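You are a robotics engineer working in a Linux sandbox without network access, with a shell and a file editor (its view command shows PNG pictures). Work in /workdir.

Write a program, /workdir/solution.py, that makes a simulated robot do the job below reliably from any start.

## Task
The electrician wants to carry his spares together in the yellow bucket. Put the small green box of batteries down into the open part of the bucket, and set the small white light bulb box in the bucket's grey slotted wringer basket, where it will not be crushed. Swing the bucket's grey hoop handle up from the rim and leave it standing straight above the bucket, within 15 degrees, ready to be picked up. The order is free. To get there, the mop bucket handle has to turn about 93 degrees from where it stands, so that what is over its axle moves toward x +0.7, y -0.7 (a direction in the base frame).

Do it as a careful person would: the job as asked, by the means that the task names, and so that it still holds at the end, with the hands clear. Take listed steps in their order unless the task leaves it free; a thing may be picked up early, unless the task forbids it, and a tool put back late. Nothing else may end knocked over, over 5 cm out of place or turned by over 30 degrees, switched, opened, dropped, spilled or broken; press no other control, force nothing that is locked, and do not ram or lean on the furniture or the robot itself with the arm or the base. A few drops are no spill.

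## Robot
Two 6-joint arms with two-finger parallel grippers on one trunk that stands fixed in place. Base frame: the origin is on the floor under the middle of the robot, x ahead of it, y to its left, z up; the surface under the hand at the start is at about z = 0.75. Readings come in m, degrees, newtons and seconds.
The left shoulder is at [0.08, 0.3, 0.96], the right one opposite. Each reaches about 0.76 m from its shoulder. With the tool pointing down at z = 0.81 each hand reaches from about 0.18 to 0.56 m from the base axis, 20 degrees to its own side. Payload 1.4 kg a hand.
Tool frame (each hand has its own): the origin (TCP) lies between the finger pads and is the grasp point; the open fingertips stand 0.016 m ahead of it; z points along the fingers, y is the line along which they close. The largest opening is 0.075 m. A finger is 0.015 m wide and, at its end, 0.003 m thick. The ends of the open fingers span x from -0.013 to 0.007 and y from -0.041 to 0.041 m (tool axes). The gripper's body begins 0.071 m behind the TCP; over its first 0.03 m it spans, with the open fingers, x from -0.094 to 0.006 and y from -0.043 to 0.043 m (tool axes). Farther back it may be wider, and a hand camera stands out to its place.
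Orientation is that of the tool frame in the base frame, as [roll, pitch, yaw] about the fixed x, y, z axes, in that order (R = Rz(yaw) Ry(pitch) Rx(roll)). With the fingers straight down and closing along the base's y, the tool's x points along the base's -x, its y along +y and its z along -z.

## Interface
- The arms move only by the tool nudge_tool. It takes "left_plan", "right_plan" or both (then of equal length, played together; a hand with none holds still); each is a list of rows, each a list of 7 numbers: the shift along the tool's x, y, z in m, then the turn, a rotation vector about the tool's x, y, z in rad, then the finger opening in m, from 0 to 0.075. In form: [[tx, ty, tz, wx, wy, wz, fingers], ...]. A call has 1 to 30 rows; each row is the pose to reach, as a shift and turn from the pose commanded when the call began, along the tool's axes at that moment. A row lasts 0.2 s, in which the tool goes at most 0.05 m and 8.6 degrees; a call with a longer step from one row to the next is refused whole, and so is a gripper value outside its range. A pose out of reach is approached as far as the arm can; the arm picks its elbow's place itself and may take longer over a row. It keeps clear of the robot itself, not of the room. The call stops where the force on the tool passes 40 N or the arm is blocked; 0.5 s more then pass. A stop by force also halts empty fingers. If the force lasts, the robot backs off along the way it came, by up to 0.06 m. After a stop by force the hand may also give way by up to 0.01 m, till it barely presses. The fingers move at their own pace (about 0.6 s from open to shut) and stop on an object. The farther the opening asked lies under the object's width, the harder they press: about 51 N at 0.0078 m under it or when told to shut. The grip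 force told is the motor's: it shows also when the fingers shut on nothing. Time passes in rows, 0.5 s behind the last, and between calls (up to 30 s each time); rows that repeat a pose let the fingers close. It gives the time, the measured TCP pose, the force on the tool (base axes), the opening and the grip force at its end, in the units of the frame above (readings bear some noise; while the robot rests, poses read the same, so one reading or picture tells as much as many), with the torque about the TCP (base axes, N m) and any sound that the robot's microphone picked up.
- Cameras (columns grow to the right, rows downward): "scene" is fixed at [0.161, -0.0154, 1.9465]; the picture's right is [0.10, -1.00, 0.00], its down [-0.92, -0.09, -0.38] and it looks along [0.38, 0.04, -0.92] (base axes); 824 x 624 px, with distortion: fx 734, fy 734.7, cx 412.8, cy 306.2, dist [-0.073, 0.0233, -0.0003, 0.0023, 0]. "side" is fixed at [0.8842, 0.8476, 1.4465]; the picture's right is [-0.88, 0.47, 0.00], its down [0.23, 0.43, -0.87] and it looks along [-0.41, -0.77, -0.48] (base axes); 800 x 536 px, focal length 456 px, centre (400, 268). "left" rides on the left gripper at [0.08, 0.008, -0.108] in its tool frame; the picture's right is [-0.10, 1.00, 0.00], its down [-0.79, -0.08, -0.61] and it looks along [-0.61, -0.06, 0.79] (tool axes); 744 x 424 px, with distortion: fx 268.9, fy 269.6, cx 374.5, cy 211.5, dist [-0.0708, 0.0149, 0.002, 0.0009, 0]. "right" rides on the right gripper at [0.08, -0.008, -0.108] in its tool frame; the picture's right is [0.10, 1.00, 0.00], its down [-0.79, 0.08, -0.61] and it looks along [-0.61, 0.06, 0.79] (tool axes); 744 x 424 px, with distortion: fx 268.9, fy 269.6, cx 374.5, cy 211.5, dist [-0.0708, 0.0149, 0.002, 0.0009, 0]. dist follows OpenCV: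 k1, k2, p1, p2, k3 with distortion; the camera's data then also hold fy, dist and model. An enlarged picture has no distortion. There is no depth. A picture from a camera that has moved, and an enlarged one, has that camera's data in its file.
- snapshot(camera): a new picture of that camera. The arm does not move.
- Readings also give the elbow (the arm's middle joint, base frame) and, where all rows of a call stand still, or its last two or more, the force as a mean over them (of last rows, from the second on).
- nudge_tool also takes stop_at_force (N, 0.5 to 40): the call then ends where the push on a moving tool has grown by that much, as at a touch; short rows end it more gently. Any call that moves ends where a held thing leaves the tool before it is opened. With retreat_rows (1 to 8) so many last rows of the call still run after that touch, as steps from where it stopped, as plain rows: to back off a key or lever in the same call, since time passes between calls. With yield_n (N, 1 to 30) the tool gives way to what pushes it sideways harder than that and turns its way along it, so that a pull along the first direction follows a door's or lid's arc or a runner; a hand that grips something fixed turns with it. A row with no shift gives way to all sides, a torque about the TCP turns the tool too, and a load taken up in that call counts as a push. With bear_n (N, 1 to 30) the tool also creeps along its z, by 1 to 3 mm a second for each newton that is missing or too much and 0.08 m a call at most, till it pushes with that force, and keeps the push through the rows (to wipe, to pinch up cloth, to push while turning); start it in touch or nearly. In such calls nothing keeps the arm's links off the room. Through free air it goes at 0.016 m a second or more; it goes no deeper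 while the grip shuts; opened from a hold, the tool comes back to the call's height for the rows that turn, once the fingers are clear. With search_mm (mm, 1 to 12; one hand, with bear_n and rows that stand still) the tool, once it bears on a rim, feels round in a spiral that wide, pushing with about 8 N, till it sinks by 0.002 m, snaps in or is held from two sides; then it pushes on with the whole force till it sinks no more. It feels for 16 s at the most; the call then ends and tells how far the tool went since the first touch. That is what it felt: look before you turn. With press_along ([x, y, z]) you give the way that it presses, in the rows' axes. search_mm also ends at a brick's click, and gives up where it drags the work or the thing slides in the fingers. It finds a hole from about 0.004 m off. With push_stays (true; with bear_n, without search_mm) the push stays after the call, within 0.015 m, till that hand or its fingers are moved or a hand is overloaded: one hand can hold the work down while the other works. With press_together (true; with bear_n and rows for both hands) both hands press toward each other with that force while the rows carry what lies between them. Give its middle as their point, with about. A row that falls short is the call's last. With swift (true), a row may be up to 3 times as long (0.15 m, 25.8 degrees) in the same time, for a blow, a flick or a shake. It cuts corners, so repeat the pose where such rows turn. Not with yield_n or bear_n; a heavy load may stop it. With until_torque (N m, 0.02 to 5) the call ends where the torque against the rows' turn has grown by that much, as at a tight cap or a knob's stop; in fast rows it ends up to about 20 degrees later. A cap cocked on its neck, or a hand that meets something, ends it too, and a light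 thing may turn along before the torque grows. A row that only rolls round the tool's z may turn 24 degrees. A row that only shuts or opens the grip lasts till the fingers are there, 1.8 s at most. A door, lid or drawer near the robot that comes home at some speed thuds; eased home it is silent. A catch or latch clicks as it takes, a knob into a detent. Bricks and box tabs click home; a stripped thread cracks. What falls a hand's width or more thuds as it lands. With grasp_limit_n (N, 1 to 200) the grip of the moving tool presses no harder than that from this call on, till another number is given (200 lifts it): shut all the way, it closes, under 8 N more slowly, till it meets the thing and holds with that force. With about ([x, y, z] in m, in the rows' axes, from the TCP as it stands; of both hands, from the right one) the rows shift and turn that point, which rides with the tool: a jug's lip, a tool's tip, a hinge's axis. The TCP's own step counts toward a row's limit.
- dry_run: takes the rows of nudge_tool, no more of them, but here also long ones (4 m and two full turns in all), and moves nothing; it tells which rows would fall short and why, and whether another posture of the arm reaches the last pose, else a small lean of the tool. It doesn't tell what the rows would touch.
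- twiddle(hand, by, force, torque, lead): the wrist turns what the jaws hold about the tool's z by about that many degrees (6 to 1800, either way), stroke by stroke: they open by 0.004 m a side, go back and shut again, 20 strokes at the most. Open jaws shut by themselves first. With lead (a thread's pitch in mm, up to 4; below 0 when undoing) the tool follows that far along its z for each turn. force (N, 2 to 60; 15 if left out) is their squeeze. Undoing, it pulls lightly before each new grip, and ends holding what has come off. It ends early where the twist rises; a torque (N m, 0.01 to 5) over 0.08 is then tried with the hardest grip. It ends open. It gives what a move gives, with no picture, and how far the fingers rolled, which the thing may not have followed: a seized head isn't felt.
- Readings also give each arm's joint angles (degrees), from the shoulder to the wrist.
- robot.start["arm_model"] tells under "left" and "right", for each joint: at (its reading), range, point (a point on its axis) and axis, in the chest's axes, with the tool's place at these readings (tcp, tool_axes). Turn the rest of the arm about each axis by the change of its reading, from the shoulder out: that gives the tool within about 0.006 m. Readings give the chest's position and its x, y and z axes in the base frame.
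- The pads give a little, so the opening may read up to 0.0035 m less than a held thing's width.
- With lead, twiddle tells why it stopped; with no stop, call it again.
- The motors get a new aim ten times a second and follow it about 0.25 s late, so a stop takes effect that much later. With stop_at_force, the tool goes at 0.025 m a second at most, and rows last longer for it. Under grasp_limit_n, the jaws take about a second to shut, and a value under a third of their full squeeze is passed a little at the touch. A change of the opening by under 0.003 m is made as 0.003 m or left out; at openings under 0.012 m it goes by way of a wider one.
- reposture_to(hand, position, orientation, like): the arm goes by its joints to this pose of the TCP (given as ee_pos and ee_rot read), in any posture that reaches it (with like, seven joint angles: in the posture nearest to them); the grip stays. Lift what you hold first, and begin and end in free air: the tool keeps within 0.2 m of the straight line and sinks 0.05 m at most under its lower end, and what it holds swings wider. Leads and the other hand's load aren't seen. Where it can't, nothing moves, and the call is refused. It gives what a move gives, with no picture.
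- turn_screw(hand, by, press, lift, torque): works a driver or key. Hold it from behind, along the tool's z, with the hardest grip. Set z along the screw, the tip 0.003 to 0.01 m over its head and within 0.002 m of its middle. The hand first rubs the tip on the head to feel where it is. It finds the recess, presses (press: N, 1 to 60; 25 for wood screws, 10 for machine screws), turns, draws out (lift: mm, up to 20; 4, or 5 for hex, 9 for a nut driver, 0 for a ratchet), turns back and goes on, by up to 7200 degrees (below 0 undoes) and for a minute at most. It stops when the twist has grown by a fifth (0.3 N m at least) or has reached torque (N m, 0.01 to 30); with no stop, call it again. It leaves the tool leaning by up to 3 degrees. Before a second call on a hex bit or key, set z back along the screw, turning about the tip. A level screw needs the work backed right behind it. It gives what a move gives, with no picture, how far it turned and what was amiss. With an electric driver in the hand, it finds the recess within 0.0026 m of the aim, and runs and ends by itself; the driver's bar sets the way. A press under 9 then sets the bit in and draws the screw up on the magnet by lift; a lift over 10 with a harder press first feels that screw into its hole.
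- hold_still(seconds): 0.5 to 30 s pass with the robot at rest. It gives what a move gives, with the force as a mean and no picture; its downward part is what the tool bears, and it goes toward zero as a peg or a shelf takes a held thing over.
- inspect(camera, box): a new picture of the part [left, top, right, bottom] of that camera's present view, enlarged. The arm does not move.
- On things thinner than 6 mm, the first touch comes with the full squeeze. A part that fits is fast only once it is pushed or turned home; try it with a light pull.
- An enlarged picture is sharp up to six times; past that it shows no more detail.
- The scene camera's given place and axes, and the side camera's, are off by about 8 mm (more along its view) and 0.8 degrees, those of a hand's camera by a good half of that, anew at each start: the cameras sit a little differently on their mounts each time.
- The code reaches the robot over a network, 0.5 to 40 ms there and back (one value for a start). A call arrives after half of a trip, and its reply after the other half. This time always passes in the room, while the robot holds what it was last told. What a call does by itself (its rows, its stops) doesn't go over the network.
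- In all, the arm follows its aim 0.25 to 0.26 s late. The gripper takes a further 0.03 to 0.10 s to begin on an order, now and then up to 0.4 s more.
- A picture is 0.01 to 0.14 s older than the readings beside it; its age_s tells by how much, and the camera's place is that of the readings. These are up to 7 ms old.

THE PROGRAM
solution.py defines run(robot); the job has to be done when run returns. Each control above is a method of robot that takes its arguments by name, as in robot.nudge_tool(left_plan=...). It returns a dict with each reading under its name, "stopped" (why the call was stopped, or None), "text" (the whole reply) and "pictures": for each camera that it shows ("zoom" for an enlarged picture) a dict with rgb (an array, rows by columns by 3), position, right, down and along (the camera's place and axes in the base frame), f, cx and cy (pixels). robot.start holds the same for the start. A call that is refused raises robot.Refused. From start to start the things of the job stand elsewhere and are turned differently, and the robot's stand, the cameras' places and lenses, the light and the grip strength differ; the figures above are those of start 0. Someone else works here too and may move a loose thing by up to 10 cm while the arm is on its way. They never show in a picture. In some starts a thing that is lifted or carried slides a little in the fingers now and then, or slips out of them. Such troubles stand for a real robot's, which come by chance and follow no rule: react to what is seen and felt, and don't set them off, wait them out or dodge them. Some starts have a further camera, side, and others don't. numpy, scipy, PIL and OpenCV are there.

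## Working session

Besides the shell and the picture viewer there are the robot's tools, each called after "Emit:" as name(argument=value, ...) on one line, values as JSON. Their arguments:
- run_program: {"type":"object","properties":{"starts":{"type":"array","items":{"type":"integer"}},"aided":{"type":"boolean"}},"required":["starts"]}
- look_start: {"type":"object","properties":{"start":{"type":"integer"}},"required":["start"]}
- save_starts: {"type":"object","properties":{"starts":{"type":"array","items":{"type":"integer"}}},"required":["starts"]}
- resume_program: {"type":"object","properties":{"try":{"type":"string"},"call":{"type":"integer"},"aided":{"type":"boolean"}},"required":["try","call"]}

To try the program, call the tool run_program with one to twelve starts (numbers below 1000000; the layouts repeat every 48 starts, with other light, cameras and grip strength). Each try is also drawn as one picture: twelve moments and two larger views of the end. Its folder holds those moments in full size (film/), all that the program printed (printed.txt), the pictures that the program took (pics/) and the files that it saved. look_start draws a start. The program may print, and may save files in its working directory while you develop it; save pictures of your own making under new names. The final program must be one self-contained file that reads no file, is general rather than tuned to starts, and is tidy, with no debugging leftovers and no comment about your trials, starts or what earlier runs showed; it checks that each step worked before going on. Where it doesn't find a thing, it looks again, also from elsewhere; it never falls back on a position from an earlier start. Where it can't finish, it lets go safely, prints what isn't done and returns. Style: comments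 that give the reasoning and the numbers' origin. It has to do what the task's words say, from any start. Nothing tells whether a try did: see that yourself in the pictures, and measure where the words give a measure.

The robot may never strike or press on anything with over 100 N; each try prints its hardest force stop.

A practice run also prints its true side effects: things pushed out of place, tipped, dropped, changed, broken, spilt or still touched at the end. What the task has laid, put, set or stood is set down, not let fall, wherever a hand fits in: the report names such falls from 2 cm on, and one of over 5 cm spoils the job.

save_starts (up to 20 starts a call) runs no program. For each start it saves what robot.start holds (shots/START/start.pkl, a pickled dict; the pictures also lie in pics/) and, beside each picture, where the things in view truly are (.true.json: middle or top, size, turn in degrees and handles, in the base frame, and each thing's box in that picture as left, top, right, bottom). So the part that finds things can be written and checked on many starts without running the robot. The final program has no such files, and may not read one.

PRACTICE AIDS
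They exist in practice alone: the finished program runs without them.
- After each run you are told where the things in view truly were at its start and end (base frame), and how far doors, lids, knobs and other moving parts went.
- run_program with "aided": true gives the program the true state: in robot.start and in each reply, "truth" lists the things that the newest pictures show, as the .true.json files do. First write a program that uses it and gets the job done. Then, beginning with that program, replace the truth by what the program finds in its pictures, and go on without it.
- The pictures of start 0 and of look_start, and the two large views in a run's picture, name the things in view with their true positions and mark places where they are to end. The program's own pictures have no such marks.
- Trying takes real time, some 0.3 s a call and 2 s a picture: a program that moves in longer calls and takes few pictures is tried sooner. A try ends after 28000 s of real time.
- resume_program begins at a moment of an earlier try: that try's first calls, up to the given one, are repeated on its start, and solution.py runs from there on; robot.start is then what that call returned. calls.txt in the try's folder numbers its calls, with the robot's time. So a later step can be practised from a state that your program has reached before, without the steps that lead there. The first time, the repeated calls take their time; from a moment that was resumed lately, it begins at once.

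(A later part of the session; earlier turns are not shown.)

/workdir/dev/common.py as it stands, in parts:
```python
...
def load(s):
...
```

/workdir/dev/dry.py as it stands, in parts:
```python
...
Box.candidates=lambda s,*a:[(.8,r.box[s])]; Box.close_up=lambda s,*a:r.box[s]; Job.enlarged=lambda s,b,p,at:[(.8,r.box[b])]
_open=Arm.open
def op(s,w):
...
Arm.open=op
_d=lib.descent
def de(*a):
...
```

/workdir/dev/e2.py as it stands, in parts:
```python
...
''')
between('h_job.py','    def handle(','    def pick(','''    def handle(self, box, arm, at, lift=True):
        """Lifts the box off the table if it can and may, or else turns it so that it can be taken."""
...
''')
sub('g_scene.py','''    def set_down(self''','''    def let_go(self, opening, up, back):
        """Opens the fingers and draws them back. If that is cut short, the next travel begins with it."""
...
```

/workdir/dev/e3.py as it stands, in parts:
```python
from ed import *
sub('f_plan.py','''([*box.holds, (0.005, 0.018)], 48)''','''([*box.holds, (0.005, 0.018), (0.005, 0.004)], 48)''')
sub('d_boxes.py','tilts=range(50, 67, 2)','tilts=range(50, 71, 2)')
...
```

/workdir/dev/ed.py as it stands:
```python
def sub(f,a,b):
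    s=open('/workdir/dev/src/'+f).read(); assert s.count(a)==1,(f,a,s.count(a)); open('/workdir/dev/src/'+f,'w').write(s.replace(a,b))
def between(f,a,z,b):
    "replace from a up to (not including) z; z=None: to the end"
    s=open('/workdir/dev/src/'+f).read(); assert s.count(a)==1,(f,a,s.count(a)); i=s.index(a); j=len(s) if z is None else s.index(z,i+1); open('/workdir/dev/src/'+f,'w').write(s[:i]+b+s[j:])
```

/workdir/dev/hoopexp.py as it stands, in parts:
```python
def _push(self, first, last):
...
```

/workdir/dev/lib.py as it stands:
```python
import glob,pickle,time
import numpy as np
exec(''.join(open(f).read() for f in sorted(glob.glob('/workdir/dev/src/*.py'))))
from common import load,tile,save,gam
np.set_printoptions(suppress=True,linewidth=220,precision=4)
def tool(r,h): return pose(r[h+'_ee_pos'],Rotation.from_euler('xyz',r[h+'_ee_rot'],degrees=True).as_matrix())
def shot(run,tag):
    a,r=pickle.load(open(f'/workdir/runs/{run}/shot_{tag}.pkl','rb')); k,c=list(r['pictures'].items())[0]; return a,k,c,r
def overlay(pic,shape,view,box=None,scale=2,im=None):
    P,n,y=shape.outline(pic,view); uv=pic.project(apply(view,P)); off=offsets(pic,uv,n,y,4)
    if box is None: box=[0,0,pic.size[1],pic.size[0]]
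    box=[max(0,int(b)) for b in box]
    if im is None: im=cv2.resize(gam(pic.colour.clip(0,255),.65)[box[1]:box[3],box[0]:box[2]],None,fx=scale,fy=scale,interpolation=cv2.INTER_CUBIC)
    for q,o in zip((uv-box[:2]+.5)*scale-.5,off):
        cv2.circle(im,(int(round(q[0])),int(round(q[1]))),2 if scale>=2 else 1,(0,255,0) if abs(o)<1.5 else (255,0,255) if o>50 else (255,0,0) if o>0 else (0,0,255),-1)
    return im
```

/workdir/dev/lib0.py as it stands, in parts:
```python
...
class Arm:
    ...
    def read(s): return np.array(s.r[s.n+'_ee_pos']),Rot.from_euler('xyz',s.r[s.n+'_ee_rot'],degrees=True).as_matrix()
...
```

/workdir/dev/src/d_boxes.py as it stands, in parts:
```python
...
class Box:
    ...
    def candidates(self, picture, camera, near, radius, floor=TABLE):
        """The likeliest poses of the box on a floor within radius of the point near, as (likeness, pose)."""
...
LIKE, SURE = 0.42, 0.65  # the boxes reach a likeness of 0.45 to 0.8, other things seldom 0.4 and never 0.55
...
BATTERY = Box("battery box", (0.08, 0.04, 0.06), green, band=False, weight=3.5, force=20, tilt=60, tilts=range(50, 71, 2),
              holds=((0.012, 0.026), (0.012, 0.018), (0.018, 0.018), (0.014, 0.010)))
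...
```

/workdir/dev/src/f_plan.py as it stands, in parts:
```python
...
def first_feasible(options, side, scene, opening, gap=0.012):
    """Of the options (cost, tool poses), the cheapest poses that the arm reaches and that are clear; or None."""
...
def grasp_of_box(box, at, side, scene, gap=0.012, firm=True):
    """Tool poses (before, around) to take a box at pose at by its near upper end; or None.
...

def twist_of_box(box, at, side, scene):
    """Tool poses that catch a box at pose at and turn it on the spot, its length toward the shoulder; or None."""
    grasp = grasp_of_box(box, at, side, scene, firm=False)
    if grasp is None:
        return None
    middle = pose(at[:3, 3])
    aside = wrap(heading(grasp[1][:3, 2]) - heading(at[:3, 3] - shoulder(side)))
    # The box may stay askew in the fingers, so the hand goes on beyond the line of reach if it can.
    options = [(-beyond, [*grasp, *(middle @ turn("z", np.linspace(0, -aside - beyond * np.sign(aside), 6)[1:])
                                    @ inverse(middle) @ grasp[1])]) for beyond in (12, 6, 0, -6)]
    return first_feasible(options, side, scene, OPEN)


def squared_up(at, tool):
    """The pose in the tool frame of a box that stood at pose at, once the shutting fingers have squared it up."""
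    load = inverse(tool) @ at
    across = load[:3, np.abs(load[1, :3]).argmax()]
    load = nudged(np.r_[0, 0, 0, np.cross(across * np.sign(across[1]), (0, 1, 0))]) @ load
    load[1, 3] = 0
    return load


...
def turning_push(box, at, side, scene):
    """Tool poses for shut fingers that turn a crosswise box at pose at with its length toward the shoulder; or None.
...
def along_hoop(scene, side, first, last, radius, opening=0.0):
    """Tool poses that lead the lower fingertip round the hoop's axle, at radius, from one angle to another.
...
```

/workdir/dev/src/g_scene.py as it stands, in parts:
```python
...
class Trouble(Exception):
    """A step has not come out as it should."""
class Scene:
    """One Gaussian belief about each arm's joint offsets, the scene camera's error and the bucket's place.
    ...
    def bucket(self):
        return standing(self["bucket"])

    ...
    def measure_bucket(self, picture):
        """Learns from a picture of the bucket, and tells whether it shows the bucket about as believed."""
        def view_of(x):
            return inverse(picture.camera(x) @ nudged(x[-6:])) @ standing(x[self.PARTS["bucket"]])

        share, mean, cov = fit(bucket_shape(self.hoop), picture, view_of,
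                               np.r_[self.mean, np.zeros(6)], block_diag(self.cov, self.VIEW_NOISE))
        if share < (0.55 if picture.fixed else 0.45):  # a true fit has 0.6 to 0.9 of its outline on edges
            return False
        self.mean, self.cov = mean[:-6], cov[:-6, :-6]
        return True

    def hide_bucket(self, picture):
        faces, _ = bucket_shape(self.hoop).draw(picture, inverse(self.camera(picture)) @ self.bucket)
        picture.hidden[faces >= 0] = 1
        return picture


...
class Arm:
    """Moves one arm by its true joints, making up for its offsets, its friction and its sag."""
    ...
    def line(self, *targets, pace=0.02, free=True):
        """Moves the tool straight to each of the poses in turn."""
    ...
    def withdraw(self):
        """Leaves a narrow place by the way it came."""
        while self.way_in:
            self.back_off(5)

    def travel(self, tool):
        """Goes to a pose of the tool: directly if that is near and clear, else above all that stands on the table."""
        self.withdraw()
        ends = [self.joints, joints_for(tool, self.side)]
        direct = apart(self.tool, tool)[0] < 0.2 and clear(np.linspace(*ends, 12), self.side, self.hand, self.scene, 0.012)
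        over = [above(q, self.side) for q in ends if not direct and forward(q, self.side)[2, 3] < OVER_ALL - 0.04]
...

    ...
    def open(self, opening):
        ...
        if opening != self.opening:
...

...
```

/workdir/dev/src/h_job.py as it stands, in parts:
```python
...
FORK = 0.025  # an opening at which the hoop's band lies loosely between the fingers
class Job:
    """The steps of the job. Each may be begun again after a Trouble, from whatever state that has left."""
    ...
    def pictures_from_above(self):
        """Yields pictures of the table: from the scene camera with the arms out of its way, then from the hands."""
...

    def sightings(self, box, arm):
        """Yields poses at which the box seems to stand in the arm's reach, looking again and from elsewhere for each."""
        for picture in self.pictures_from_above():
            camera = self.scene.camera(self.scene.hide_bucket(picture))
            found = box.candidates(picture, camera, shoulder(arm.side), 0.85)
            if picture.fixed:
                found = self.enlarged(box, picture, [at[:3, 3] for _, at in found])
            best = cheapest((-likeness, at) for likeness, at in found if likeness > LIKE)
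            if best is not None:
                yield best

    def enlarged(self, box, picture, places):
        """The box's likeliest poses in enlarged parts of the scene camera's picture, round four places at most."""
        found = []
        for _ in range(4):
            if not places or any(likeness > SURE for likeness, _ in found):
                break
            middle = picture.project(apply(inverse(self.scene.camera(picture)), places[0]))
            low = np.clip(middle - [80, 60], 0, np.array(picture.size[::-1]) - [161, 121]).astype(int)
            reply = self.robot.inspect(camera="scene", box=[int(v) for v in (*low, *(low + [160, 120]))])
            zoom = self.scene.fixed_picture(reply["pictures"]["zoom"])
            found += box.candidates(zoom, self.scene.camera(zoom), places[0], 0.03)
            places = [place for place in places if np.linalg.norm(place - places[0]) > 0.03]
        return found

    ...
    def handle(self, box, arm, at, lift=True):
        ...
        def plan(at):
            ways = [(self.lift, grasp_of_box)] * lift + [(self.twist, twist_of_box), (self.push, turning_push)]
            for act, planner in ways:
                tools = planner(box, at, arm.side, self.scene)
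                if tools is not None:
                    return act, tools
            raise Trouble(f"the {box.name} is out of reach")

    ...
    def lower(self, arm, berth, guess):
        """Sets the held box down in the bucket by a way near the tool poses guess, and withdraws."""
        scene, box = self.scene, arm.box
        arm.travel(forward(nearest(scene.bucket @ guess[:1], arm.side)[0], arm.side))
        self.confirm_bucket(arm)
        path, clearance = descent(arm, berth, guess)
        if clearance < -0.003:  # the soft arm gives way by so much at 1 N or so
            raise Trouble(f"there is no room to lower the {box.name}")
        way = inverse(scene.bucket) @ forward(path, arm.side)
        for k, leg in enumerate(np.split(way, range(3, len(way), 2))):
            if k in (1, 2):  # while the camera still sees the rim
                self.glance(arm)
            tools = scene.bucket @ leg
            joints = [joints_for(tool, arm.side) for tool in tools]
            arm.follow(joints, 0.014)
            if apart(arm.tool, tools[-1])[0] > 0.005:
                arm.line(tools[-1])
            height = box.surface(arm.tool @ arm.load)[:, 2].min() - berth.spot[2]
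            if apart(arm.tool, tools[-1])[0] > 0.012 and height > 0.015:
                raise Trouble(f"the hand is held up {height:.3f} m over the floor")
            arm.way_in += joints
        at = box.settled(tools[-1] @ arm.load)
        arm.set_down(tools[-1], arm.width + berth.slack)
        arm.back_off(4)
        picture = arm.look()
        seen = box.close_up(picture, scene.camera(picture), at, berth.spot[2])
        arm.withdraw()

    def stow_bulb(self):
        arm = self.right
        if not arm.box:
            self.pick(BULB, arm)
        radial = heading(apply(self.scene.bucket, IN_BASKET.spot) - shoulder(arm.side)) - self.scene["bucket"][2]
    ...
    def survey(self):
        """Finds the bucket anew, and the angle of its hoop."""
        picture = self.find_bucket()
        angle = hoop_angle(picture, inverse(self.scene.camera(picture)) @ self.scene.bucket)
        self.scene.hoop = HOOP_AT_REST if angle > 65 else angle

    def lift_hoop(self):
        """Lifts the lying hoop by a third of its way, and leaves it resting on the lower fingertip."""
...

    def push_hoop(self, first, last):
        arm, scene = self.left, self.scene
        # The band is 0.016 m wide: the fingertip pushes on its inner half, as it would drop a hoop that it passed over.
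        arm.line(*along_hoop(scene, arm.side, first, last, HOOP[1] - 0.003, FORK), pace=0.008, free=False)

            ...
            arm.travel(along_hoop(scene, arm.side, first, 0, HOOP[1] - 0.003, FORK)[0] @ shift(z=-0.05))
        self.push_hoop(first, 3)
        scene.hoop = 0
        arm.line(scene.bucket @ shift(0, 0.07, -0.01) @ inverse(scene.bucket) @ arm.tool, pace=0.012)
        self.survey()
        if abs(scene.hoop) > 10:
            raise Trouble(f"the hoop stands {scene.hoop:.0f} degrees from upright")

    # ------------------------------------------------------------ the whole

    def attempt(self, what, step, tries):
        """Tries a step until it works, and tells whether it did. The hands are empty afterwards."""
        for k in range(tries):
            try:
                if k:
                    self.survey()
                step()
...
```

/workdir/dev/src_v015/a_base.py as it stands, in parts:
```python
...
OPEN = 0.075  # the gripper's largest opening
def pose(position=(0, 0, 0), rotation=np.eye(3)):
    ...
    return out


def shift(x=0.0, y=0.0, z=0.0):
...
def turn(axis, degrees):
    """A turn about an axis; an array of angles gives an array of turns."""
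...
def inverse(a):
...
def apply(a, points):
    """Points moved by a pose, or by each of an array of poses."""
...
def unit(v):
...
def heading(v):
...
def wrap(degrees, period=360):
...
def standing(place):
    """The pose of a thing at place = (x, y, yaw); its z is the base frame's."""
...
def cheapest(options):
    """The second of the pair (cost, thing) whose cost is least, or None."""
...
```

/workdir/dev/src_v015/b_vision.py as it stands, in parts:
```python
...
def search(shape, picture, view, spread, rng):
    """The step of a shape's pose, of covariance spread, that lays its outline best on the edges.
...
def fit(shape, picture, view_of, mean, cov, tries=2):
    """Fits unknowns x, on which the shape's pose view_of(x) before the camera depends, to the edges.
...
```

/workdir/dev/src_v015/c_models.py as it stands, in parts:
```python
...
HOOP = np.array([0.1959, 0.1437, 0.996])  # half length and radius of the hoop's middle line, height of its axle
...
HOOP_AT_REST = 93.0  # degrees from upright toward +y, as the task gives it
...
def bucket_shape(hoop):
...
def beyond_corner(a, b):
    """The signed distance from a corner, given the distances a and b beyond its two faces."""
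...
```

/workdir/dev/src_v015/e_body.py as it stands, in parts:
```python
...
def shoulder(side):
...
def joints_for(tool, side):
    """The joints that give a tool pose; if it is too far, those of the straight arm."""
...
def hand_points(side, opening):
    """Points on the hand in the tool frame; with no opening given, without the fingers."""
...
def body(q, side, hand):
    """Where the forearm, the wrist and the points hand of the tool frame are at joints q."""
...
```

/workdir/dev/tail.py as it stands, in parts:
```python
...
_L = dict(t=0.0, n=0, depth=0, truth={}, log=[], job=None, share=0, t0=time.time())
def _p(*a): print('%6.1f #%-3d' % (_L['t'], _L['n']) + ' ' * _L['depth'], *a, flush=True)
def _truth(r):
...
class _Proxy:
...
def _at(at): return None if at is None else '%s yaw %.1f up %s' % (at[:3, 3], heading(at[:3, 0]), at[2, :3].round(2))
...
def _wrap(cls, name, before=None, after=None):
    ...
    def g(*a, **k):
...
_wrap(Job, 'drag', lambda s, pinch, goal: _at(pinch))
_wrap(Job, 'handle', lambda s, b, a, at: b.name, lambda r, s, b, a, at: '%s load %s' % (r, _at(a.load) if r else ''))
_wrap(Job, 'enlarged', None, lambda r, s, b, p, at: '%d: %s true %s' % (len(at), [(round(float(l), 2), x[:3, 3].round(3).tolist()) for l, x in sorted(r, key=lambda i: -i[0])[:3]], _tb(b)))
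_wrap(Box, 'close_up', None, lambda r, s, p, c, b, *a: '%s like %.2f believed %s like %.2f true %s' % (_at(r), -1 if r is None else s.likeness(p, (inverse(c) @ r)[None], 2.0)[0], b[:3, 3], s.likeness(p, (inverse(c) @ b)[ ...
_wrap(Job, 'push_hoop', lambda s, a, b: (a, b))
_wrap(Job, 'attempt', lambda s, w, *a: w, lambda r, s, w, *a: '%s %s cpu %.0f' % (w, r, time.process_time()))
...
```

```bash
cd /workdir/dev; cat src/b_vision.py
```

```text
# ---------------------------------------------------------------- pictures

def sample(image, uv):
    """The image's values at the points uv, interpolated."""
    flat = np.asarray(uv, np.float32).reshape(-1, 2)
    # cv2.remap takes maps of limited size only, so fold the list into rows.
    folded = np.resize(flat, (len(flat) // 1000 + 1, 1000, 2))
    out = cv2.remap(image, folded, None, cv2.INTER_LINEAR, borderMode=cv2.BORDER_REPLICATE)
    return out.reshape(-1, *image.shape[2:])[:len(flat)].reshape(*np.shape(uv)[:-1], *image.shape[2:])


def yellowness(colour):
    """About 0.3 on the bucket and under 0.15 on wood; a ratio, so that shade does not change it."""
    r, g, b = np.moveaxis(colour, -1, 0)
    return (np.minimum(r, g) - b - 0.5 * np.abs(g - 0.8 * r)) / (r + g + 10)


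class Edges:
    """Edge points of a picture with their normals, searchable by place and direction."""
    BINS = 16

    def __init__(self, uv, normal, size):
        self.uv, self.normal, self.size, self.fields = uv, normal, size, None

    def distance(self, uv, normal):
        """Pixels from each of uv to the nearest edge that faces about the same way."""
        height, width = self.size
        if self.fields is None:
            self.fields = np.empty((self.BINS, height, width), np.float32)
            for k in range(self.BINS):
                angle = 2 * np.pi * k / self.BINS
                col, row = self.uv[self.normal @ [np.cos(angle), np.sin(angle)] > 0.94].round().astype(int).T
                free = np.ones(self.size, np.uint8)
                free[row, col] = 0
                self.fields[k] = np.minimum(cv2.distanceTransform(free, cv2.DIST_L2, 3), 99)
        k = np.round(np.arctan2(normal[..., 1], normal[..., 0]) / (2 * np.pi) * self.BINS).astype(int) % self.BINS
        col, row = np.moveaxis(uv.round().astype(int), -1, 0)
        return self.fields[k, row.clip(0, height - 1), col.clip(0, width - 1)]

    def offset(self, uv, normal, reach):
        """Pixels along each normal to the nearest like edge; 99 where there is none within reach."""
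        if not len(self.uv) or not len(uv):
            return np.full(len(uv), 99.0)
        weight = 2.2 * reach  # so that a normal which is 26 degrees off is out of reach
        tree = cKDTree(np.hstack([self.uv, weight * self.normal]), balanced_tree=False)
        far, k = tree.query(np.hstack([uv, weight * normal]))
        return np.where(far < reach, ((self.uv[k] - uv) * normal).sum(1), 99.0)


def told_pose(data):
    axes = np.array([data["right"], data["down"], data["along"]], float).T
    return pose(data["position"], Rotation.from_matrix(axes).as_matrix())


class Picture:
    """One camera picture: its lens and its edges. camera(unknowns) is the pose that it was taken from."""

    def __init__(self, data, camera=None, fixed=False):
        self.camera, self.fixed = camera, fixed
        self.colour = cv2.GaussianBlur(np.asarray(data["rgb"], np.float32), (0, 0), 1.0)
        self.size = self.colour.shape[:2]
        self.focal = np.array([data["f"], data.get("fy") or data["f"]])
        self.centre = np.array([data["cx"], data["cy"]])
        self.dist = np.zeros(5) if data.get("dist") is None else np.array(data["dist"], float)
        self.hidden = np.zeros(self.size, np.uint8)
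        uv, normal = self.find_edges()
        self.plain = Edges(np.vstack([uv, uv]), np.vstack([normal, -normal]), self.size)
        # Yellow edges have their normals pointing out of the yellow.
        back, front = (yellowness(sample(self.colour, uv + d * normal)) for d in (-3, 3))
        keep = (np.maximum(back, front) > 0.17) & (np.minimum(back, front) < 0.21) & (np.abs(back - front) > 0.06)
        self.yellow = Edges(uv[keep], (normal * np.sign(back - front)[:, None])[keep], self.size)

    def find_edges(self):
        """Ridges of the colour gradient, placed between pixels by a parabola."""
        gx, gy = (cv2.Sobel(self.colour, cv2.CV_32F, k, 1 - k, scale=1 / 8) for k in (1, 0))
        xx, yy, xy = (gx * gx).sum(2), (gy * gy).sum(2), (gx * gy).sum(2)
        strength = np.sqrt((xx + yy + np.hypot(xx - yy, 2 * xy)) / 2)
        # Most of a picture is flat, so the median gradient is its grain.
        row, col = np.nonzero(strength[3:-3, 3:-3] > max(1.5, 2 * np.median(strength)))
        row, col = row + 3, col + 3
        angle = 0.5 * np.arctan2(2 * xy[row, col], xx[row, col] - yy[row, col])
        uv, normal = np.stack([col, row], 1).astype(float), np.stack([np.cos(angle), np.sin(angle)], 1)
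        low, mid, high = sample(strength, uv - normal), strength[row, col], sample(strength, uv + normal)
        k = (mid > low) & (mid >= high)
        return uv[k] + normal[k] * (0.5 * (low - high)[k] / (low + high - 2 * mid)[k])[:, None], normal[k]

    def distort(self, xy):
        k1, k2, p1, p2, k3 = self.dist
        x, y = xy[..., 0], xy[..., 1]
        r = x * x + y * y
        gain = 1 + r * (k1 + r * (k2 + r * k3))
        return np.stack([x * gain + 2 * p1 * x * y + p2 * (r + 2 * x * x),
                         y * gain + 2 * p2 * x * y + p1 * (r + 2 * y * y)], -1)

    def project(self, points):
        """Pixels of points in the camera's frame."""
        xy = points[..., :2] / np.maximum(points[..., 2:], 0.005)
        return self.distort(xy.clip(-3, 3)) * self.focal + self.centre

    def rays(self, uv):
        """Directions in the camera's frame of the pixels uv."""
        xy = seen = (np.asarray(uv) - self.centre) / self.focal
        for _ in range(10):
            xy = xy + seen - self.distort(xy)
        return np.concatenate([xy, np.ones_like(xy[..., :1])], -1)

    def hide(self, points):
        """Marks what lies within these points of the camera's frame as covered."""
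        cv2.fillConvexPoly(self.hidden, cv2.convexHull(self.project(points).astype(np.int32)), 1)

    def shows(self, uv):
        height, width = self.size
        col, row = np.moveaxis(uv.round().astype(int), -1, 0)
        inside = (col > 4) & (col < width - 5) & (row > 4) & (row < height - 5)
        return inside & (self.hidden[row.clip(0, height - 1), col.clip(0, width - 1)] == 0)


# ---------------------------------------------------------------- shapes

YELLOW, GREY, BAND = 1, 2, 3  # labels of faces: an outline runs where the label changes


def grid_faces(grid):
    return np.stack([grid[:-1, :-1], grid[:-1, 1:], grid[1:, 1:], grid[1:, :-1]], 2).reshape(-1, 4, 3)


def patch(corners, n=6):
    """A four-cornered patch as n by n faces."""
    a, b, c, d = np.asarray(corners, float)
    s, t = np.meshgrid(*[np.linspace(0, 1, n + 1)] * 2)
    s, t = s[..., None], t[..., None]
    return grid_faces((1 - t) * (a + s * (b - a)) + t * (d + s * (c - d)))


def cuboid(low, high, n=6):
    """The six sides of a box, each as n by n faces."""
    corners = np.array([[x, y, z] for x in (low[0], high[0]) for y in (low[1], high[1]) for z in (low[2], high[2])])
    sides = ((0, 1, 3, 2), (4, 5, 7, 6), (0, 1, 5, 4), (2, 3, 7, 6), (0, 2, 6, 4), (1, 3, 7, 5))
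    return [patch(corners[list(side)], n) for side in sides]


def swept(profile, centre=0.0, arc=360, n=48):
    """A profile of (half length, half width, height) swept round an oval."""
    a, b, z = np.asarray(profile, float).T[..., None]
    t = np.radians(np.linspace(0, arc, n + 1))
    return grid_faces(np.stack([centre + a * np.cos(t), b * np.sin(t), z + 0 * t], -1))


class Shape:
    """A rigid thing as small labelled faces, of which it tells the outline that a camera sees."""

    def __init__(self, parts):
        self.faces = np.concatenate([faces for faces, _ in parts])
        self.labels = np.concatenate([np.full(len(faces), label) for faces, label in parts])
        start, end = self.faces.reshape(-1, 3), np.roll(self.faces, -1, 1).reshape(-1, 3)
        keys = np.column_stack([((start + end) / 2 + 1e-7).round(5), self.labels.repeat(4)])
        _, self.first, self.shared = np.unique(keys, axis=0, return_index=True, return_inverse=True)
        self.start, self.end = start[self.first], end[self.first]

    def draw(self, picture, view):
        """Which face each pixel shows (-1 for none), painted from far to near, and how far each face is."""
        points = apply(view, self.faces)
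        corners = (16 * picture.project(points)).round().astype(np.int32)
        far = np.linalg.norm(points.mean(1), axis=1)
        image = np.full(picture.size, -1, np.int32)
        order = np.argsort(-far)
        for k in order[points[order, :, 2].min(1) > 0.005]:
            cv2.fillConvexPoly(image, corners[k], int(k), cv2.LINE_8, 4)
        return image, far

    def outline(self, picture, view):
        """Points of the visible outline, their normals in the picture, and which of them bound yellow."""
        image, far = self.draw(picture, view)
        corners = picture.project(apply(view, self.faces))
        along = np.roll(corners, -1, 1) - corners
        outward = unit(along[..., ::-1] * [1, -1])
        outward *= np.sign((outward * (corners + along / 2 - corners.mean(1, keepdims=True))).sum(2, keepdims=True))
        # The faces at an edge lie on both sides of it within a surface, and on one side at an outline.
        normal = np.zeros((len(self.first), 2))
        np.add.at(normal, self.shared.ravel(), outward.reshape(-1, 2))
        length = np.linalg.norm(along, axis=2).ravel()[self.first].clip(0, 150)
        length *= (np.linalg.norm(normal, axis=1) > 0.5) & (apply(view, self.start)[:, 2] > 0.02)
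        # One point every 4 pixels along those edges.
        at = np.interp(np.arange(2, length.sum() - 1, 4), np.r_[0, length.cumsum()], np.arange(len(length) + 1))
        edge = at.astype(int)
        points = self.start[edge] + (self.end - self.start)[edge] * (at % 1)[:, None]
        uv = picture.project(apply(view, points))
        keep = picture.shows(uv)
        points, uv, face, normal = points[keep], uv[keep], self.first[edge[keep]] // 4, unit(normal[edge[keep]])
        inner, outer = (image[tuple((uv + d * normal).round().astype(int).T[::-1])] for d in (-1.5, 2.5))
        own, beyond = self.labels[face], np.where(outer < 0, 0, self.labels[outer])
        keep = ((inner >= 0) & (self.labels[inner] == own) & (far[inner] > far[face] - 0.06) & (beyond != own)
                & ((outer < 0) | (far[outer] > far[face] - 0.005)))
        normal[beyond == YELLOW] *= -1
        return points[keep], normal[keep], ((own == YELLOW) | (beyond == YELLOW))[keep]


def search(shape, picture, view, spread, rng):
    """The step of a shape's pose, of covariance spread, that lays its outline best on the edges.

    Random poses are drawn, and drawn again round the best of them, with an ever sharper measure.
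    """
    points, normal, yellow = shape.outline(picture, view)
    if len(points) < 10:
        return np.zeros(6)
    k = rng.permutation(len(points))[:130]
    points, normal, yellow = points[k], normal[k], yellow[k]
    # Colour makes a yellow edge far less likely to be mistaken than a plain one.
    weights = np.where(yellow, 3.0, 1.0) / np.where(yellow, 3.0, 1.0).sum()
    values, vectors = np.linalg.eigh(spread)
    root = vectors * np.sqrt(values.clip(0))
    draws = rng.normal(size=(3000, 6))
    for blur, scatter in ((7, 0.4), (5, 0.25), (3.5, 0.14), (2.5, 0.07), (2, 0)):
        steps = draws @ root.T
        moved = points @ Rotation.from_rotvec(steps[:, 3:]).as_matrix().transpose(0, 2, 1) + steps[:, None, :3]
        uv = picture.project(apply(view, moved))
        far = np.empty(uv.shape[:2])
        for edges, k in ((picture.yellow, yellow), (picture.plain, ~yellow)):
            if k.any():
                far[:, k] = edges.distance(uv[:, k], normal[k])
        merit = 1 / (1 + (far / blur) ** 2) @ weights - 0.003 * (draws ** 2).sum(1)
        best = draws[np.argsort(-merit)[:40]]
        draws = np.vstack([best, best.repeat(25, 0) + scatter * rng.normal(size=(1000, 6))])
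    return root @ best[0]


def derivative(view_of, x):
    """How a shape's pose steps, in its own frame, with each of the unknowns x."""
    back = inverse(view_of(x))
    return np.stack([step_of(back @ view_of(x + 1e-5 * e)) for e in np.eye(len(x))], 1) / 1e-5


def offsets(picture, uv, normal, yellow, reach):
    out = np.empty(len(uv))
    for edges, k in ((picture.yellow, yellow), (picture.plain, ~yellow)):
        out[k] = edges.offset(uv[k], normal[k], reach)
    return out


def fit(shape, picture, view_of, mean, cov, tries=2):
    """Fits unknowns x, on which the shape's pose view_of(x) before the camera depends, to the edges.

    mean and cov are what is known of x beforehand. Returns the share of the outline that
    then lies within 1.5 pixels of an edge, and the new mean and cov.
    """
    rng = np.random.default_rng(0)
    start = derivative(view_of, mean)
    spread = start @ cov @ start.T
    prior = np.linalg.inv(cov)
    best = 0.0, mean, cov
    for _ in range(tries):
        step = search(shape, picture, view_of(mean), spread, rng)
        x = mean + cov @ start.T @ np.linalg.solve(spread + 1e-10 * np.eye(6), step)
        for k, reach in enumerate((8, 8, 6, 4, 4, 3, 3, 3)):
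            view = view_of(x)
            if k % 2 == 0:
                points, normal, yellow = shape.outline(picture, view)
                slope = derivative(view_of, x)
            if len(points) < 20:
                break
            uv = picture.project(apply(view, points))
            off = offsets(picture, uv, normal, yellow, reach)
            jac = np.stack([((picture.project(apply(view @ nudged(1e-5 * e), points)) - uv) * normal).sum(1)
                            for e in np.eye(6)], 1) @ slope / 1e-5
            # Neighbouring points err together: count the outline as 60 measures of reach / 4 pixels.
            weight = 60 / max(len(off), 60) / (reach / 4) ** 2 / (1 + (2.5 * off / reach) ** 2) ** 2 * (off < 99)
            information = jac.T @ (jac * weight[:, None]) + prior
            x = x + np.linalg.solve(information, jac.T @ (weight * off) - prior @ (x - mean))
        else:
            share = np.mean(np.abs(off) < 1.5)
            if share > best[0]:
                best = share, x, np.linalg.inv(information)
    return best
```

```bash
cd /workdir/dev; cat > cover2.py <<'E'
from lib import *
def way(at,sc):
    for n,f in (('G',grasp_of_box),('T',twist_of_box),('P',turning_push)):
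        t=f(BATTERY,at,1,sc)
        if t is not None: return n
    return '.'
st,tr=load(18); sc=Scene(); sc.mean[18:]=np.r_[tr['mop bucket']['centre'][:2],45.]
c=np.array(tr['battery box']['centre']); rad=heading(c-shoulder(1)); print(c,rad,np.linalg.norm((c-shoulder(1))[:2]))
print('      ',''.join('%-3d'%a if a%30==0 else '' for a in range(-90,90,10)))
for R in np.arange(.68,.785,.01):
    p=shoulder(1)+turn('z',rad)[:3,0]*R; p[2]=c[2]
    print('%.2f  '%R,''.join(way(pose(p)@turn('z',rad+a),sc) for a in range(-90,90,10)),flush=True)
for k in range(48):
    st,tr=load(k); c=np.array(tr['battery box']['centre']); rad=heading(c-shoulder(1))
    print('%d:%.3f/%.0f'%(k,np.linalg.norm((c-shoulder(1))[:2]),wrap(tr['battery box']['yaw']-rad,180)),end='  ')
E
export OMP_NUM_THREADS=1; time python cover2.py
```

```text
[0.758 0.288 0.78 ] -0.984930698954978 0.698103144241594
       -90-60-300  30 60 
0.68   TTTGGGGGGGGGGGGTTT
0.69   PTTTGGGGGGGGGGGTTP
0.70   PTTTGGGGGGGGGGGTTP
0.71   PTTTGGGGGGGGGGTTTP
0.72   PPTTTGGGGGGGGGTTTP
0.73   PPTTTGGGGGGGGGTTTP
0.74   PPPTTTGGGGGGGTTTPP
0.75   PPPPTTTGGGGGTTT..P
0.76   PPPPPTTTTTTTTT....
0.77   .PPPP.............
0.78   ...PP.............
0:0.697/62  1:0.731/-31  2:0.717/3  3:0.635/-79  4:0.710/-62  5:0.653/-56  6:0.661/-19  7:0.733/69  8:0.719/-27  9:0.639/-67  10:0.738/-88  11:0.735/77  12:0.706/19  13:0.711/40  14:0.732/-54  15:0.668/-53  16:0.633/56  17:0.695/60  18:0.698/-48  19:0.740/29  20:0.715/-81  21:0.719/-56  22:0.662/-54  23:0.724/-42  24:0.634/-20  25:0.640/30  26:0.629/-88  27:0.717/31  28:0.724/74  29:0.684/55  30:0.637/15  31:0.578/-43  32:0.708/-28  33:0.729/-46  34:0.733/50  35:0.702/-61  36:0.735/67  37:0.690/15  38:0.737/-49  39:0.669/69  40:0.706/20  41:0.621/-5  42:0.697/-33  43:0.647/-42  44:0.629/3  45:0.659/35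  46:0.699/-49  47:0.678/82  
real	1m11.677s
user	1m10.702s
sys	0m0.157s
```

```bash
cd /workdir; grep -n "out of reach" -B6 -A12 runs/015_start41/printed.txt | cut -c1-260 | head -60; grep -h "moved\|Someone\|someone" runs/015_start*/*.txt | head
```

```text
130- 193.8 #97     drag [0.1784 0.0253 1.0142] yaw 105.0 up [-0.86  0.   -0.52]
131- 200.3 #98      follow l err [-0.2  4.5 -0.1] 5.0deg sag [ 1. -3. -5.] q [17. 43. 56. 23. 79. -2.] F [-1.8, 0.1, 0.1] w 0.0134 f [ 0.  0. -0.]
132- 200.3 #99      measure_bucket True 0.91 [ 0.5622 -0.0585 51.024 ] true ([0.56, -0.058], 51.0, 0, 93.0) L [-0.6 -0.1  0.2 -0.3 -1.7 -1.7] R [-0.7 -0.4  0.   0.1 -1.8  0.7]
133- 203.7 #100     follow l err [3.2 5.3 0.3] 5.7deg sag [-4. -8. -6.] q [17. 45. 52. 25. 75. -5.] F [-5.1, 3.0, 0.4] w 0.0134 f [ 0.  0. -0.]
134- 203.7 #101     measure_bucket True 0.90 [ 0.5517 -0.0601 46.4082] true ([0.551, -0.06], 46.0, 0, 93.0) L [-0.6 -0.2  0.2 -0.3 -1.7 -1.7] R [-0.7 -0.4  0.1  0.1 -1.8  0.7]
135- 205.7 #102    relax l err [0.9 1.  0.2] 2.2deg sag [-1. -1. -0.] q [16. 45. 52. 24. 75. -3.] F [9.3, -1.9, 3.8] w 0.0130 f [ 0.  0. -0.]
136: 208.0 #103       !! left hand out of reach, approached as far as the arm can: row 1 (row 1: the arm can't take that pose from this posture; short by 0.0 m and 4.0 degrees)
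137:Trouble with turning the bucket back: the left arm was stopped: out of reach.
138- 208.0 #103  find_bucket 
139- 212.2 #104   follow l err [-10.2   1.8   7.9] 2.2deg sag [ 6. -1. -8.] q [-25. -11.  90.  51.  92.  -0.] F [4.6, 0.0, 4.6] w 0.0550 f [ 0.   0.  -0.6]
140- 212.2 #105   measure_bucket True 0.91 [ 0.5543 -0.0571 45.7057] true ([0.552, -0.057], 46.0, 0, 93.0) L [-0.6 -0.2  0.2 -0.3 -1.7 -1.7] R [-0.7 -0.4  0.1  0.1 -1.8  0.7]
141- 212.2 #105  HOOP seen 91.5 true 93.0
142- 212.2 #105  swing_back 
143- 212.2 #105   swing [ 0.5543 -0.0571 45.7057] -> [ 0.5454 -0.0566 44.6321]
144- 212.2 #105 attempt turning the bucket back True cpu 34
145- 212.2 #105 attempt raising the hoop
146- 212.2 #105  raise_hoop 
147- 212.2 #105   lift_hoop 
148- 215.7 #106    open 0.040
149- 220.7 #107    follow l err [ 2.9  5.6 -4.1] 2.6deg sag [-4. -6. -1.] q [ 12.   7. 157. -70.  60.  87.] F [-0.7, 0.9, 2.9] w 0.0400 f [0.  0.  0.3]
```

```bash
cd /workdir/dev; cat > e4.py <<'E'
from ed import *
# more tries for a fit that is not good enough
sub('b_vision.py','def fit(shape, picture, view_of, mean, cov, tries=2):','def fit(shape, picture, view_of, mean, cov, tries=2, wanted=0.0):')
sub('b_vision.py','''    then lies within 1.5 pixels of an edge, and the new mean and cov.
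''','''    then lies within 1.5 pixels of an edge, and the new mean and cov. The best of so many
    tries counts, and up to six more are made while its share is less than wanted.
''')
sub('b_vision.py','''    for _ in range(tries):
        step = search(''','''    for made in range(tries + 6):
        if made >= tries and best[0] >= wanted:
            break
        step = search(''')
sub('g_scene.py','''        share, mean, cov = fit(bucket_shape(self.hoop), picture, view_of,
                               np.r_[self.mean, np.zeros(6)], block_diag(self.cov, self.VIEW_NOISE))
        if share < (0.55 if picture.fixed else 0.45):  # a true fit has 0.6 to 0.9 of its outline on edges
''','''        # A true fit has 0.6 to 0.9 of its outline on edges, and a little less in a hand's poorest views.
        share, mean, cov = fit(bucket_shape(self.hoop), picture, view_of, np.r_[self.mean, np.zeros(6)],
                               block_diag(self.cov, self.VIEW_NOISE), wanted=0.6)
        if share < (0.55 if picture.fixed else 0.45):
''')
# twist draws a far box nearer
between('f_plan.py','def twist_of_box','def squared_up','''def twist_of_box(box, at, side, scene):
    """Tool poses that catch a box at pose at and turn it on the table, its length toward the shoulder; or None.

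    A box near the end of the arm's reach is also drawn nearer: by little and partly toward
    the bucket, since the table's edge may be close.
    """
    grasp = grasp_of_box(box, at, side, scene, firm=False)
    if grasp is None:
        return None
    middle = at[:3, 3]
    out, from_bucket = ((middle - place) * [1, 1, 0] for place in (shoulder(side), scene.bucket[:3, 3]))
    nearer = -unit(unit(out) + unit(from_bucket)) * np.clip(np.linalg.norm(out) - 0.705, 0, 0.03)
    aside = wrap(heading(grasp[1][:3, 2]) - heading(out))
    # The box may stay askew in the fingers, so the hand goes on beyond the line of reach if it can.
    options = [(-beyond, grasp + [pose(middle + t * nearer) @ turn("z", -t * (aside + beyond * np.sign(aside)))
                                  @ pose(-middle) @ grasp[1] for t in np.linspace(0.2, 1, 5)]) for beyond in (12, 6, 0, -6)]
    return first_feasible(options, side, scene, OPEN)


''')
sub('h_job.py','''            for act, planner in ways:
                tools = planner(box, at, arm.side, self.scene)
''','''            inward = unit((shoulder(arm.side) - at[:3, 3]) * [1, 1, 0])
            # How far the box is may be judged 0.012 m too high, so it is not given up before that has been tried.
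            for nearer, (act, planner) in product((0, 0.006, 0.012), ways):
                tools = planner(box, pose(nearer * inward) @ at, arm.side, self.scene)
''')
between('h_job.py','    def sightings(self','    def enlarged','''    def sighting(self, box, arm, picture, least=LIKE):
        """The pose at which a picture best shows the box on the table in the arm's reach, or None."""
        camera = self.scene.camera(self.scene.hide_bucket(picture))
        found = box.candidates(picture, camera, shoulder(arm.side), 0.85)
        if picture.fixed:
            found = self.enlarged(box, picture, [at[:3, 3] for _, at in found])
        return cheapest((-likeness, at) for likeness, at in found if likeness > least)

    def sightings(self, box, arm):
        """Yields poses at which the box seems to stand, looking again and from elsewhere for each."""
        for picture in self.pictures_from_above():
            at = self.sighting(box, arm, picture)
            if at is not None:
                yield at

''')
sub('h_job.py','''        arm.withdraw()

    def stow_bulb''','''        arm.withdraw()
        if seen is None:  # in the bucket's shade it may not show, so the table has the last word
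            if self.sighting(box, arm, next(self.pictures_from_above()), SURE) is not None:
                raise Trouble(f"the {box.name} is on the table, not in the bucket")

    def stow_bulb''')
between('h_job.py','    def push_hoop(self','    # ------------------------------------------------------------ the whole','''    def push_hoop(self):
        """Pushes the hoop upright with one fingertip: a hold on the band would twist it and drag the bucket."""
        arm, scene = self.left, self.scene

        def arc(first):
            # The fingertip meets the middle of the band. It stops 3 degrees short, which is the band's own thickness.
            return along_hoop(scene, arm.side, first, 3, HOOP[1] - 0.001, FORK)

        if scene.hoop > 65:
            self.lift_hoop()
            first = 62
        else:
            first = scene.hoop + 10
            arm.open(FORK)
            arm.travel(arc(first)[0] @ shift(z=-0.05))
        arm.line(*arc(first), pace=0.008, free=False)
        scene.hoop = 0
        arm.open(2 * FORK)  # this frees the band also if the fingertip has slipped under it
        arm.line(scene.bucket @ shift(0, 0.07, -0.01) @ inverse(scene.bucket) @ arm.tool, pace=0.012)

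    def raise_hoop(self):
        # The task allows 15 degrees, and the scene camera tells the angle within 3.
        if self.scene.hoop > 10:
            self.push_hoop()
            self.survey()
        if abs(self.scene.hoop) > 10:
            raise Trouble(f"the hoop stands {self.scene.hoop:.0f} degrees from upright")

''')
sub('h_job.py','''        self.scene.hoop = HOOP_AT_REST if angle > 65 else angle''','''        self.scene.hoop = HOOP_AT_REST if angle > 65 else angle''')
E
python e4.py
python - <<'E'
s=open('/workdir/dev/tail.py').read()
s=s.replace("_wrap(Job, 'handle', lambda s, b, a, at: b.name, lambda r, s, b, a, at: '%s load %s' % (r, _at(a.load) if r else ''))",
"""_wrap(Job, 'handle', lambda s, b, a, at, **k: b.name, lambda r, s, b, a, at, **k: 'load %s' % (_at(a.load) if a.box else ''))
for _n in ('lift', 'twist', 'push'): _wrap(Job, _n, lambda s, b, a, at, tools: 'R %.3f askew %.0f tool %s az %.0f tilt %.0f' % (np.linalg.norm((at[:3, 3] - shoulder(a.side))[:2]), wrap(heading(at[:3, 0]) - heading(at[:3, 3] - shoulder(a.side)), 180), tools[0][:3, 3], heading(tools[0][:3, 2]), np.degrees(np.arccos(-tools[0][2, 2]))))""")
s=s.replace("_wrap(Job, 'push_hoop', lambda s, a, b: (a, b))","_wrap(Job, 'push_hoop', lambda s: '')")
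s=s.replace("def _p(*a): print('%6.1f #%-3d' % (_L['t'], _L['n']) + ' ' * _L['depth'], *a, flush=True)",
"""_print, _file = print, []
def _p(*a):
    if not _file: _file.append(open('trace.txt', 'w'))
    _print('%6.1f #%-3d' % (_L['t'], _L['n']) + ' ' * _L['depth'], *a, flush=True, file=_file[0])
def print(*a): _p('PRINT', *a); _print('%.0f s:' % _L['t'], *a, flush=True)""")
open('/workdir/dev/tail.py','w').write(s)
s=open('/workdir/dev/dry.py').read()
i=s.index('_open=Arm.open'); j=s.index('_d=lib.descent')
s=s[:i]+'''_push=Job.push
def pu(s,box,arm,at,tools):
    _push(s,box,arm,at,tools)
    at=r.box[BATTERY]; radial=heading(at[:3,3]-shoulder(1)); ask=wrap(heading(at[:3,0])-radial-90,180)+90; F=standing((*at[:2,3],radial+ask)); Pv=shift(.039,.056)
    r.box[BATTERY]=F@Pv@turn('z',30)@inverse(Pv)@shift(z=.78); r.log.append('push')
Job.push=pu
_twist=Job.twist
def tw(s,*a): r.log.append('twist'); _twist(s,*a)
Job.twist=tw
'''+s[j:]
open('/workdir/dev/dry.py','w').write(s)
E
export OMP_NUM_THREADS=1; (python cover.py > o1.txt 2>&1 &) ; timeout 400 python dry.py "[0,7,10,11,20,36]"; cat o1.txt
```

```text
0 ['clr 21 uv -67 1 lean 4', 'twist', 'swing', 'clr 7 uv 58 34 lean 17 ld 12 26', 'swing', 'OK'] t 195 calls 83 pics 32 {'lower:bucket': 4}
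7 ['clr 22 uv -67 1 lean 0', 'twist', 'twist', 'swing', 'clr 7 uv 59 34 lean 17 ld 10 27', 'swing', 'OK'] t 213 calls 91 pics 34 {'find_bucket:flask': 15, 'lower:bucket': 6}
10 ['clr 21 uv -67 0 lean 4', 'push', 'push', 'twist', 'swing', 'clr 7 uv 58 35 lean 16 ld 11 27', 'swing', 'OK'] t 234 calls 101 pics 36 {'handle:cup': 9, 'lower:bucket': 5}
11 ['clr 22 uv -67 1 lean 2', 'push', 'push', 'push', 'swing', 'clr 6 uv 57 22 lean 20 ld 12 18', 'swing', 'OK'] t 243 calls 102 pics 36 {'find_bucket:flask': 10, 'lower:bucket': 4}
20 ['clr 22 uv -67 1 lean 0', 'push', 'twist', 'swing', 'clr 7 uv 58 35 lean 17 ld 12 26', 'swing', 'OK'] t 215 calls 92 pics 34 {'find_bucket:flask': 15, 'lower:bucket': 5}
36 ['clr 21 uv -67 0 lean 4', 'twist', 'swing', 'clr 7 uv 58 35 lean 16 ld 11 28', 'swing', 'OK'] t 195 calls 83 pics 32 {'lower:bucket': 5}
0 0:T24 3:T27 4:T33 7:T45 10:P 11:P 14:T39 16:T21 17:T21 20:P 21:T30 26:T33 28:T45 33:T27 34:T33 35:T27 36:T45 38:T24 39:T27 47:T39 0.2s
0.012 0:T30 3:T30 4:T39 7:X 10:P 11:P 14:T36 16:T21 17:T26 19:T9 20:P 21:T36 23:T27 26:T36 28:P 33:T24 34:T30 35:T33 36:X 38:T33 39:T30 47:T42 0.3s
0.025 0:T39 1:T15 3:T33 4:T39 7:X 9:T21 10:P 11:X 13:T24 14:P 16:T21 17:T35 18:T24 19:X 20:P 21:T39 23:T23 26:T39 28:X 29:T24 33:T36 34:X 35:T39 36:X 38:P 39:T35 46:T27 47:T45 0.3s
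```

```bash
cd /workdir/dev; export OMP_NUM_THREADS=1; cat > t45.py <<'E'
from lib import *
for k in (10,11,20,7,36):
    st,tr=load(k); sc=Scene(); sc.mean[18:]=np.r_[tr['mop bucket']['centre'][:2],45.]
    print(k,{n:(np.round(t.get('centre',t.get('top')),3).tolist(),t.get('size')) for n,t in tr.items() if 'cup' in n or 'battery' in n or 'pad' in n or 'bottle' in n},sc['bucket'])
    at=pose(tr['battery box']['centre'])@turn('z',tr['battery box']['yaw'])
    t=turning_push(BATTERY,at,1,sc)
    if t: 
        c=apply(sc.bucket,(.55,.13,0))
        for T in t:
            P=body(joints_for(T,1),1,hand_points(1,0)); g=beyond_corner(np.linalg.norm(P[:,:2]-c[:2],axis=1)-.036,P[:,2]-.845); print('  ',T[:3,3].round(3),round(g.min(),3),P[g.argmin()].round(3))
E
python t45.py
```

```text
10 {'battery box': ([0.792, 0.392, 0.78], [0.08, 0.04, 0.06])} [ 0.577 -0.024 45.   ]
   [0.726 0.459 0.826] 0.095 [0.744 0.47  0.825]
   [0.765 0.454 0.786] 0.056 [0.782 0.465 0.785]
   [0.767 0.439 0.786] 0.053 [0.785 0.45  0.785]
   [0.758 0.427 0.786] 0.065 [0.775 0.438 0.785]
   [0.75  0.414 0.786] 0.075 [0.767 0.425 0.785]
   [0.744 0.4   0.786] 0.085 [0.762 0.411 0.785]
   [0.741 0.385 0.786] 0.095 [0.758 0.396 0.785]
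11 {'battery box': ([0.795, 0.288, 0.78], [0.08, 0.04, 0.06])} [ 0.613 -0.059 45.   ]
   [0.753 0.357 0.831] 0.113 [0.771 0.367 0.828]
   [0.791 0.351 0.787] 0.082 [0.808 0.362 0.785]
   [0.787 0.336 0.787] 0.094 [0.804 0.346 0.785]
   [0.773 0.329 0.787] 0.109 [0.791 0.339 0.785]
   [0.761 0.32  0.787] 0.124 [0.779 0.33  0.785]
   [0.75  0.309 0.787] 0.139 [0.768 0.32  0.785]
   [0.742 0.297 0.787] 0.153 [0.759 0.308 0.785]
20 {'battery box': ([0.767, 0.409, 0.78], [0.08, 0.04, 0.06])} [ 0.613  0.012 45.   ]
   [0.698 0.478 0.836] 0.158 [0.716 0.487 0.832]
   [0.733 0.47  0.789] 0.123 [0.751 0.479 0.785]
   [0.738 0.455 0.789] 0.121 [0.756 0.464 0.785]
   [0.73  0.442 0.789] 0.131 [0.748 0.451 0.785]
   [0.725 0.428 0.789] 0.14 [0.743 0.437 0.785]
   [0.721 0.413 0.789] 0.149 [0.739 0.422 0.785]
   [0.72  0.398 0.789] 0.156 [0.738 0.407 0.785]
7 {'battery box': ([0.784, 0.415, 0.78], [0.08, 0.04, 0.06])} [ 0.613  0.012 45.   ]
   [0.741 0.469 0.836] 0.119 [0.757 0.464 0.832]
   [0.776 0.474 0.789] 0.083 [0.793 0.47  0.785]
   [0.773 0.459 0.789] 0.089 [0.787 0.474 0.785]
   [0.76  0.451 0.789] 0.103 [0.774 0.466 0.785]
   [0.748 0.442 0.789] 0.117 [0.762 0.457 0.785]
   [0.738 0.431 0.789] 0.129 [0.751 0.446 0.785]
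   [0.729 0.418 0.789] 0.141 [0.743 0.433 0.785]
36 {'battery box': ([0.79, 0.388, 0.78], [0.08, 0.04, 0.06])} [ 0.577 -0.024 45.   ]
   [0.749 0.443 0.831] 0.074 [0.765 0.438 0.828]
   [0.786 0.447 0.787] 0.037 [0.803 0.442 0.785]
   [0.782 0.432 0.787] 0.043 [0.796 0.447 0.785]
   [0.768 0.425 0.787] 0.057 [0.782 0.44  0.785]
   [0.755 0.417 0.787] 0.071 [0.77  0.431 0.785]
   [0.744 0.406 0.787] 0.085 [0.759 0.421 0.785]
   [0.735 0.394 0.787] 0.097 [0.749 0.409 0.785]
```

Emit:
look_start(start=10)

```text
t: 0.0
left_ee_pos: [0.397, 0.2998, 0.8852]
left_ee_rot: [179.6, 0.0, 179.4]
left_wrist_force: [-0.4, -0.4, -0.5]
left_moment: [-0.02, 0.01, 0.0]
left_grip_width: 0.075
left_grasp_force: 0.1
left_joint angles: [0.3, 26.7, 0.0, 93.2, 60.0, 90.4, -0.3]
left_elbow: [0.1989, 0.299, 1.1962]
right_ee_pos: [0.3063, -0.3008, 0.8846]
right_ee_rot: [-179.7, 0.2, -179.7]
right_wrist_force: [0.3, 0.3, 0.2]
right_moment: [0.0, -0.03, -0.02]
right_grip_width: 0.075
right_grasp_force: 0.0
right_joint angles: [0.1, 8.0, 0.0, 118.3, 53.5, 90.3, -0.3]
right_elbow: [0.117, -0.3001, 1.2208]
chest position: [0.0001, 0.0001, 0.96]
chest axes: [[1.0, 0.0, 0.0], [0.0, 1.0, 0.0], [0.0, 0.0, 1.0]]
pictures: runs/016_start10/pics/000_scene.png, runs/016_start10/pics/000_right.png, runs/016_start10/pics/000_left.png, runs/016_start10/pics/000_side.png
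```

View /workdir/runs/016_start10/pics/000_scene.png

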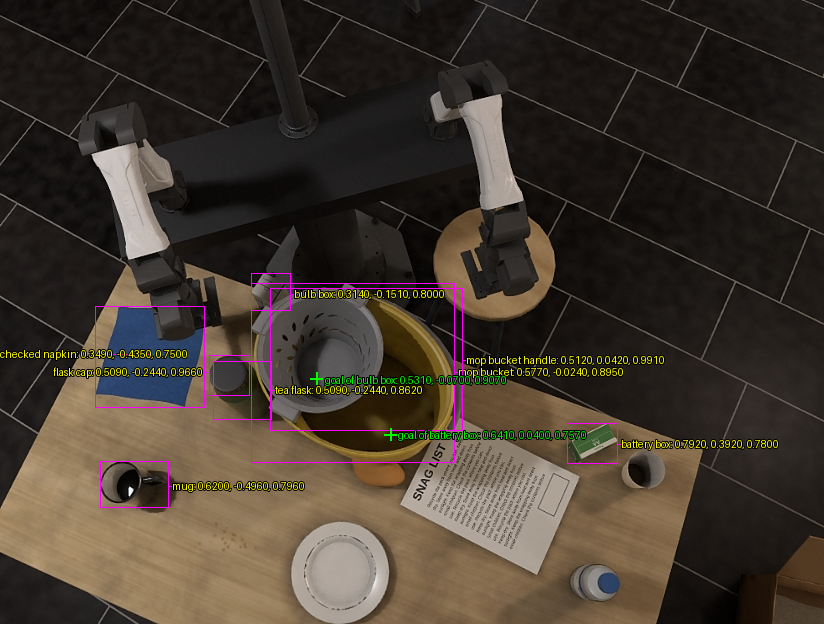

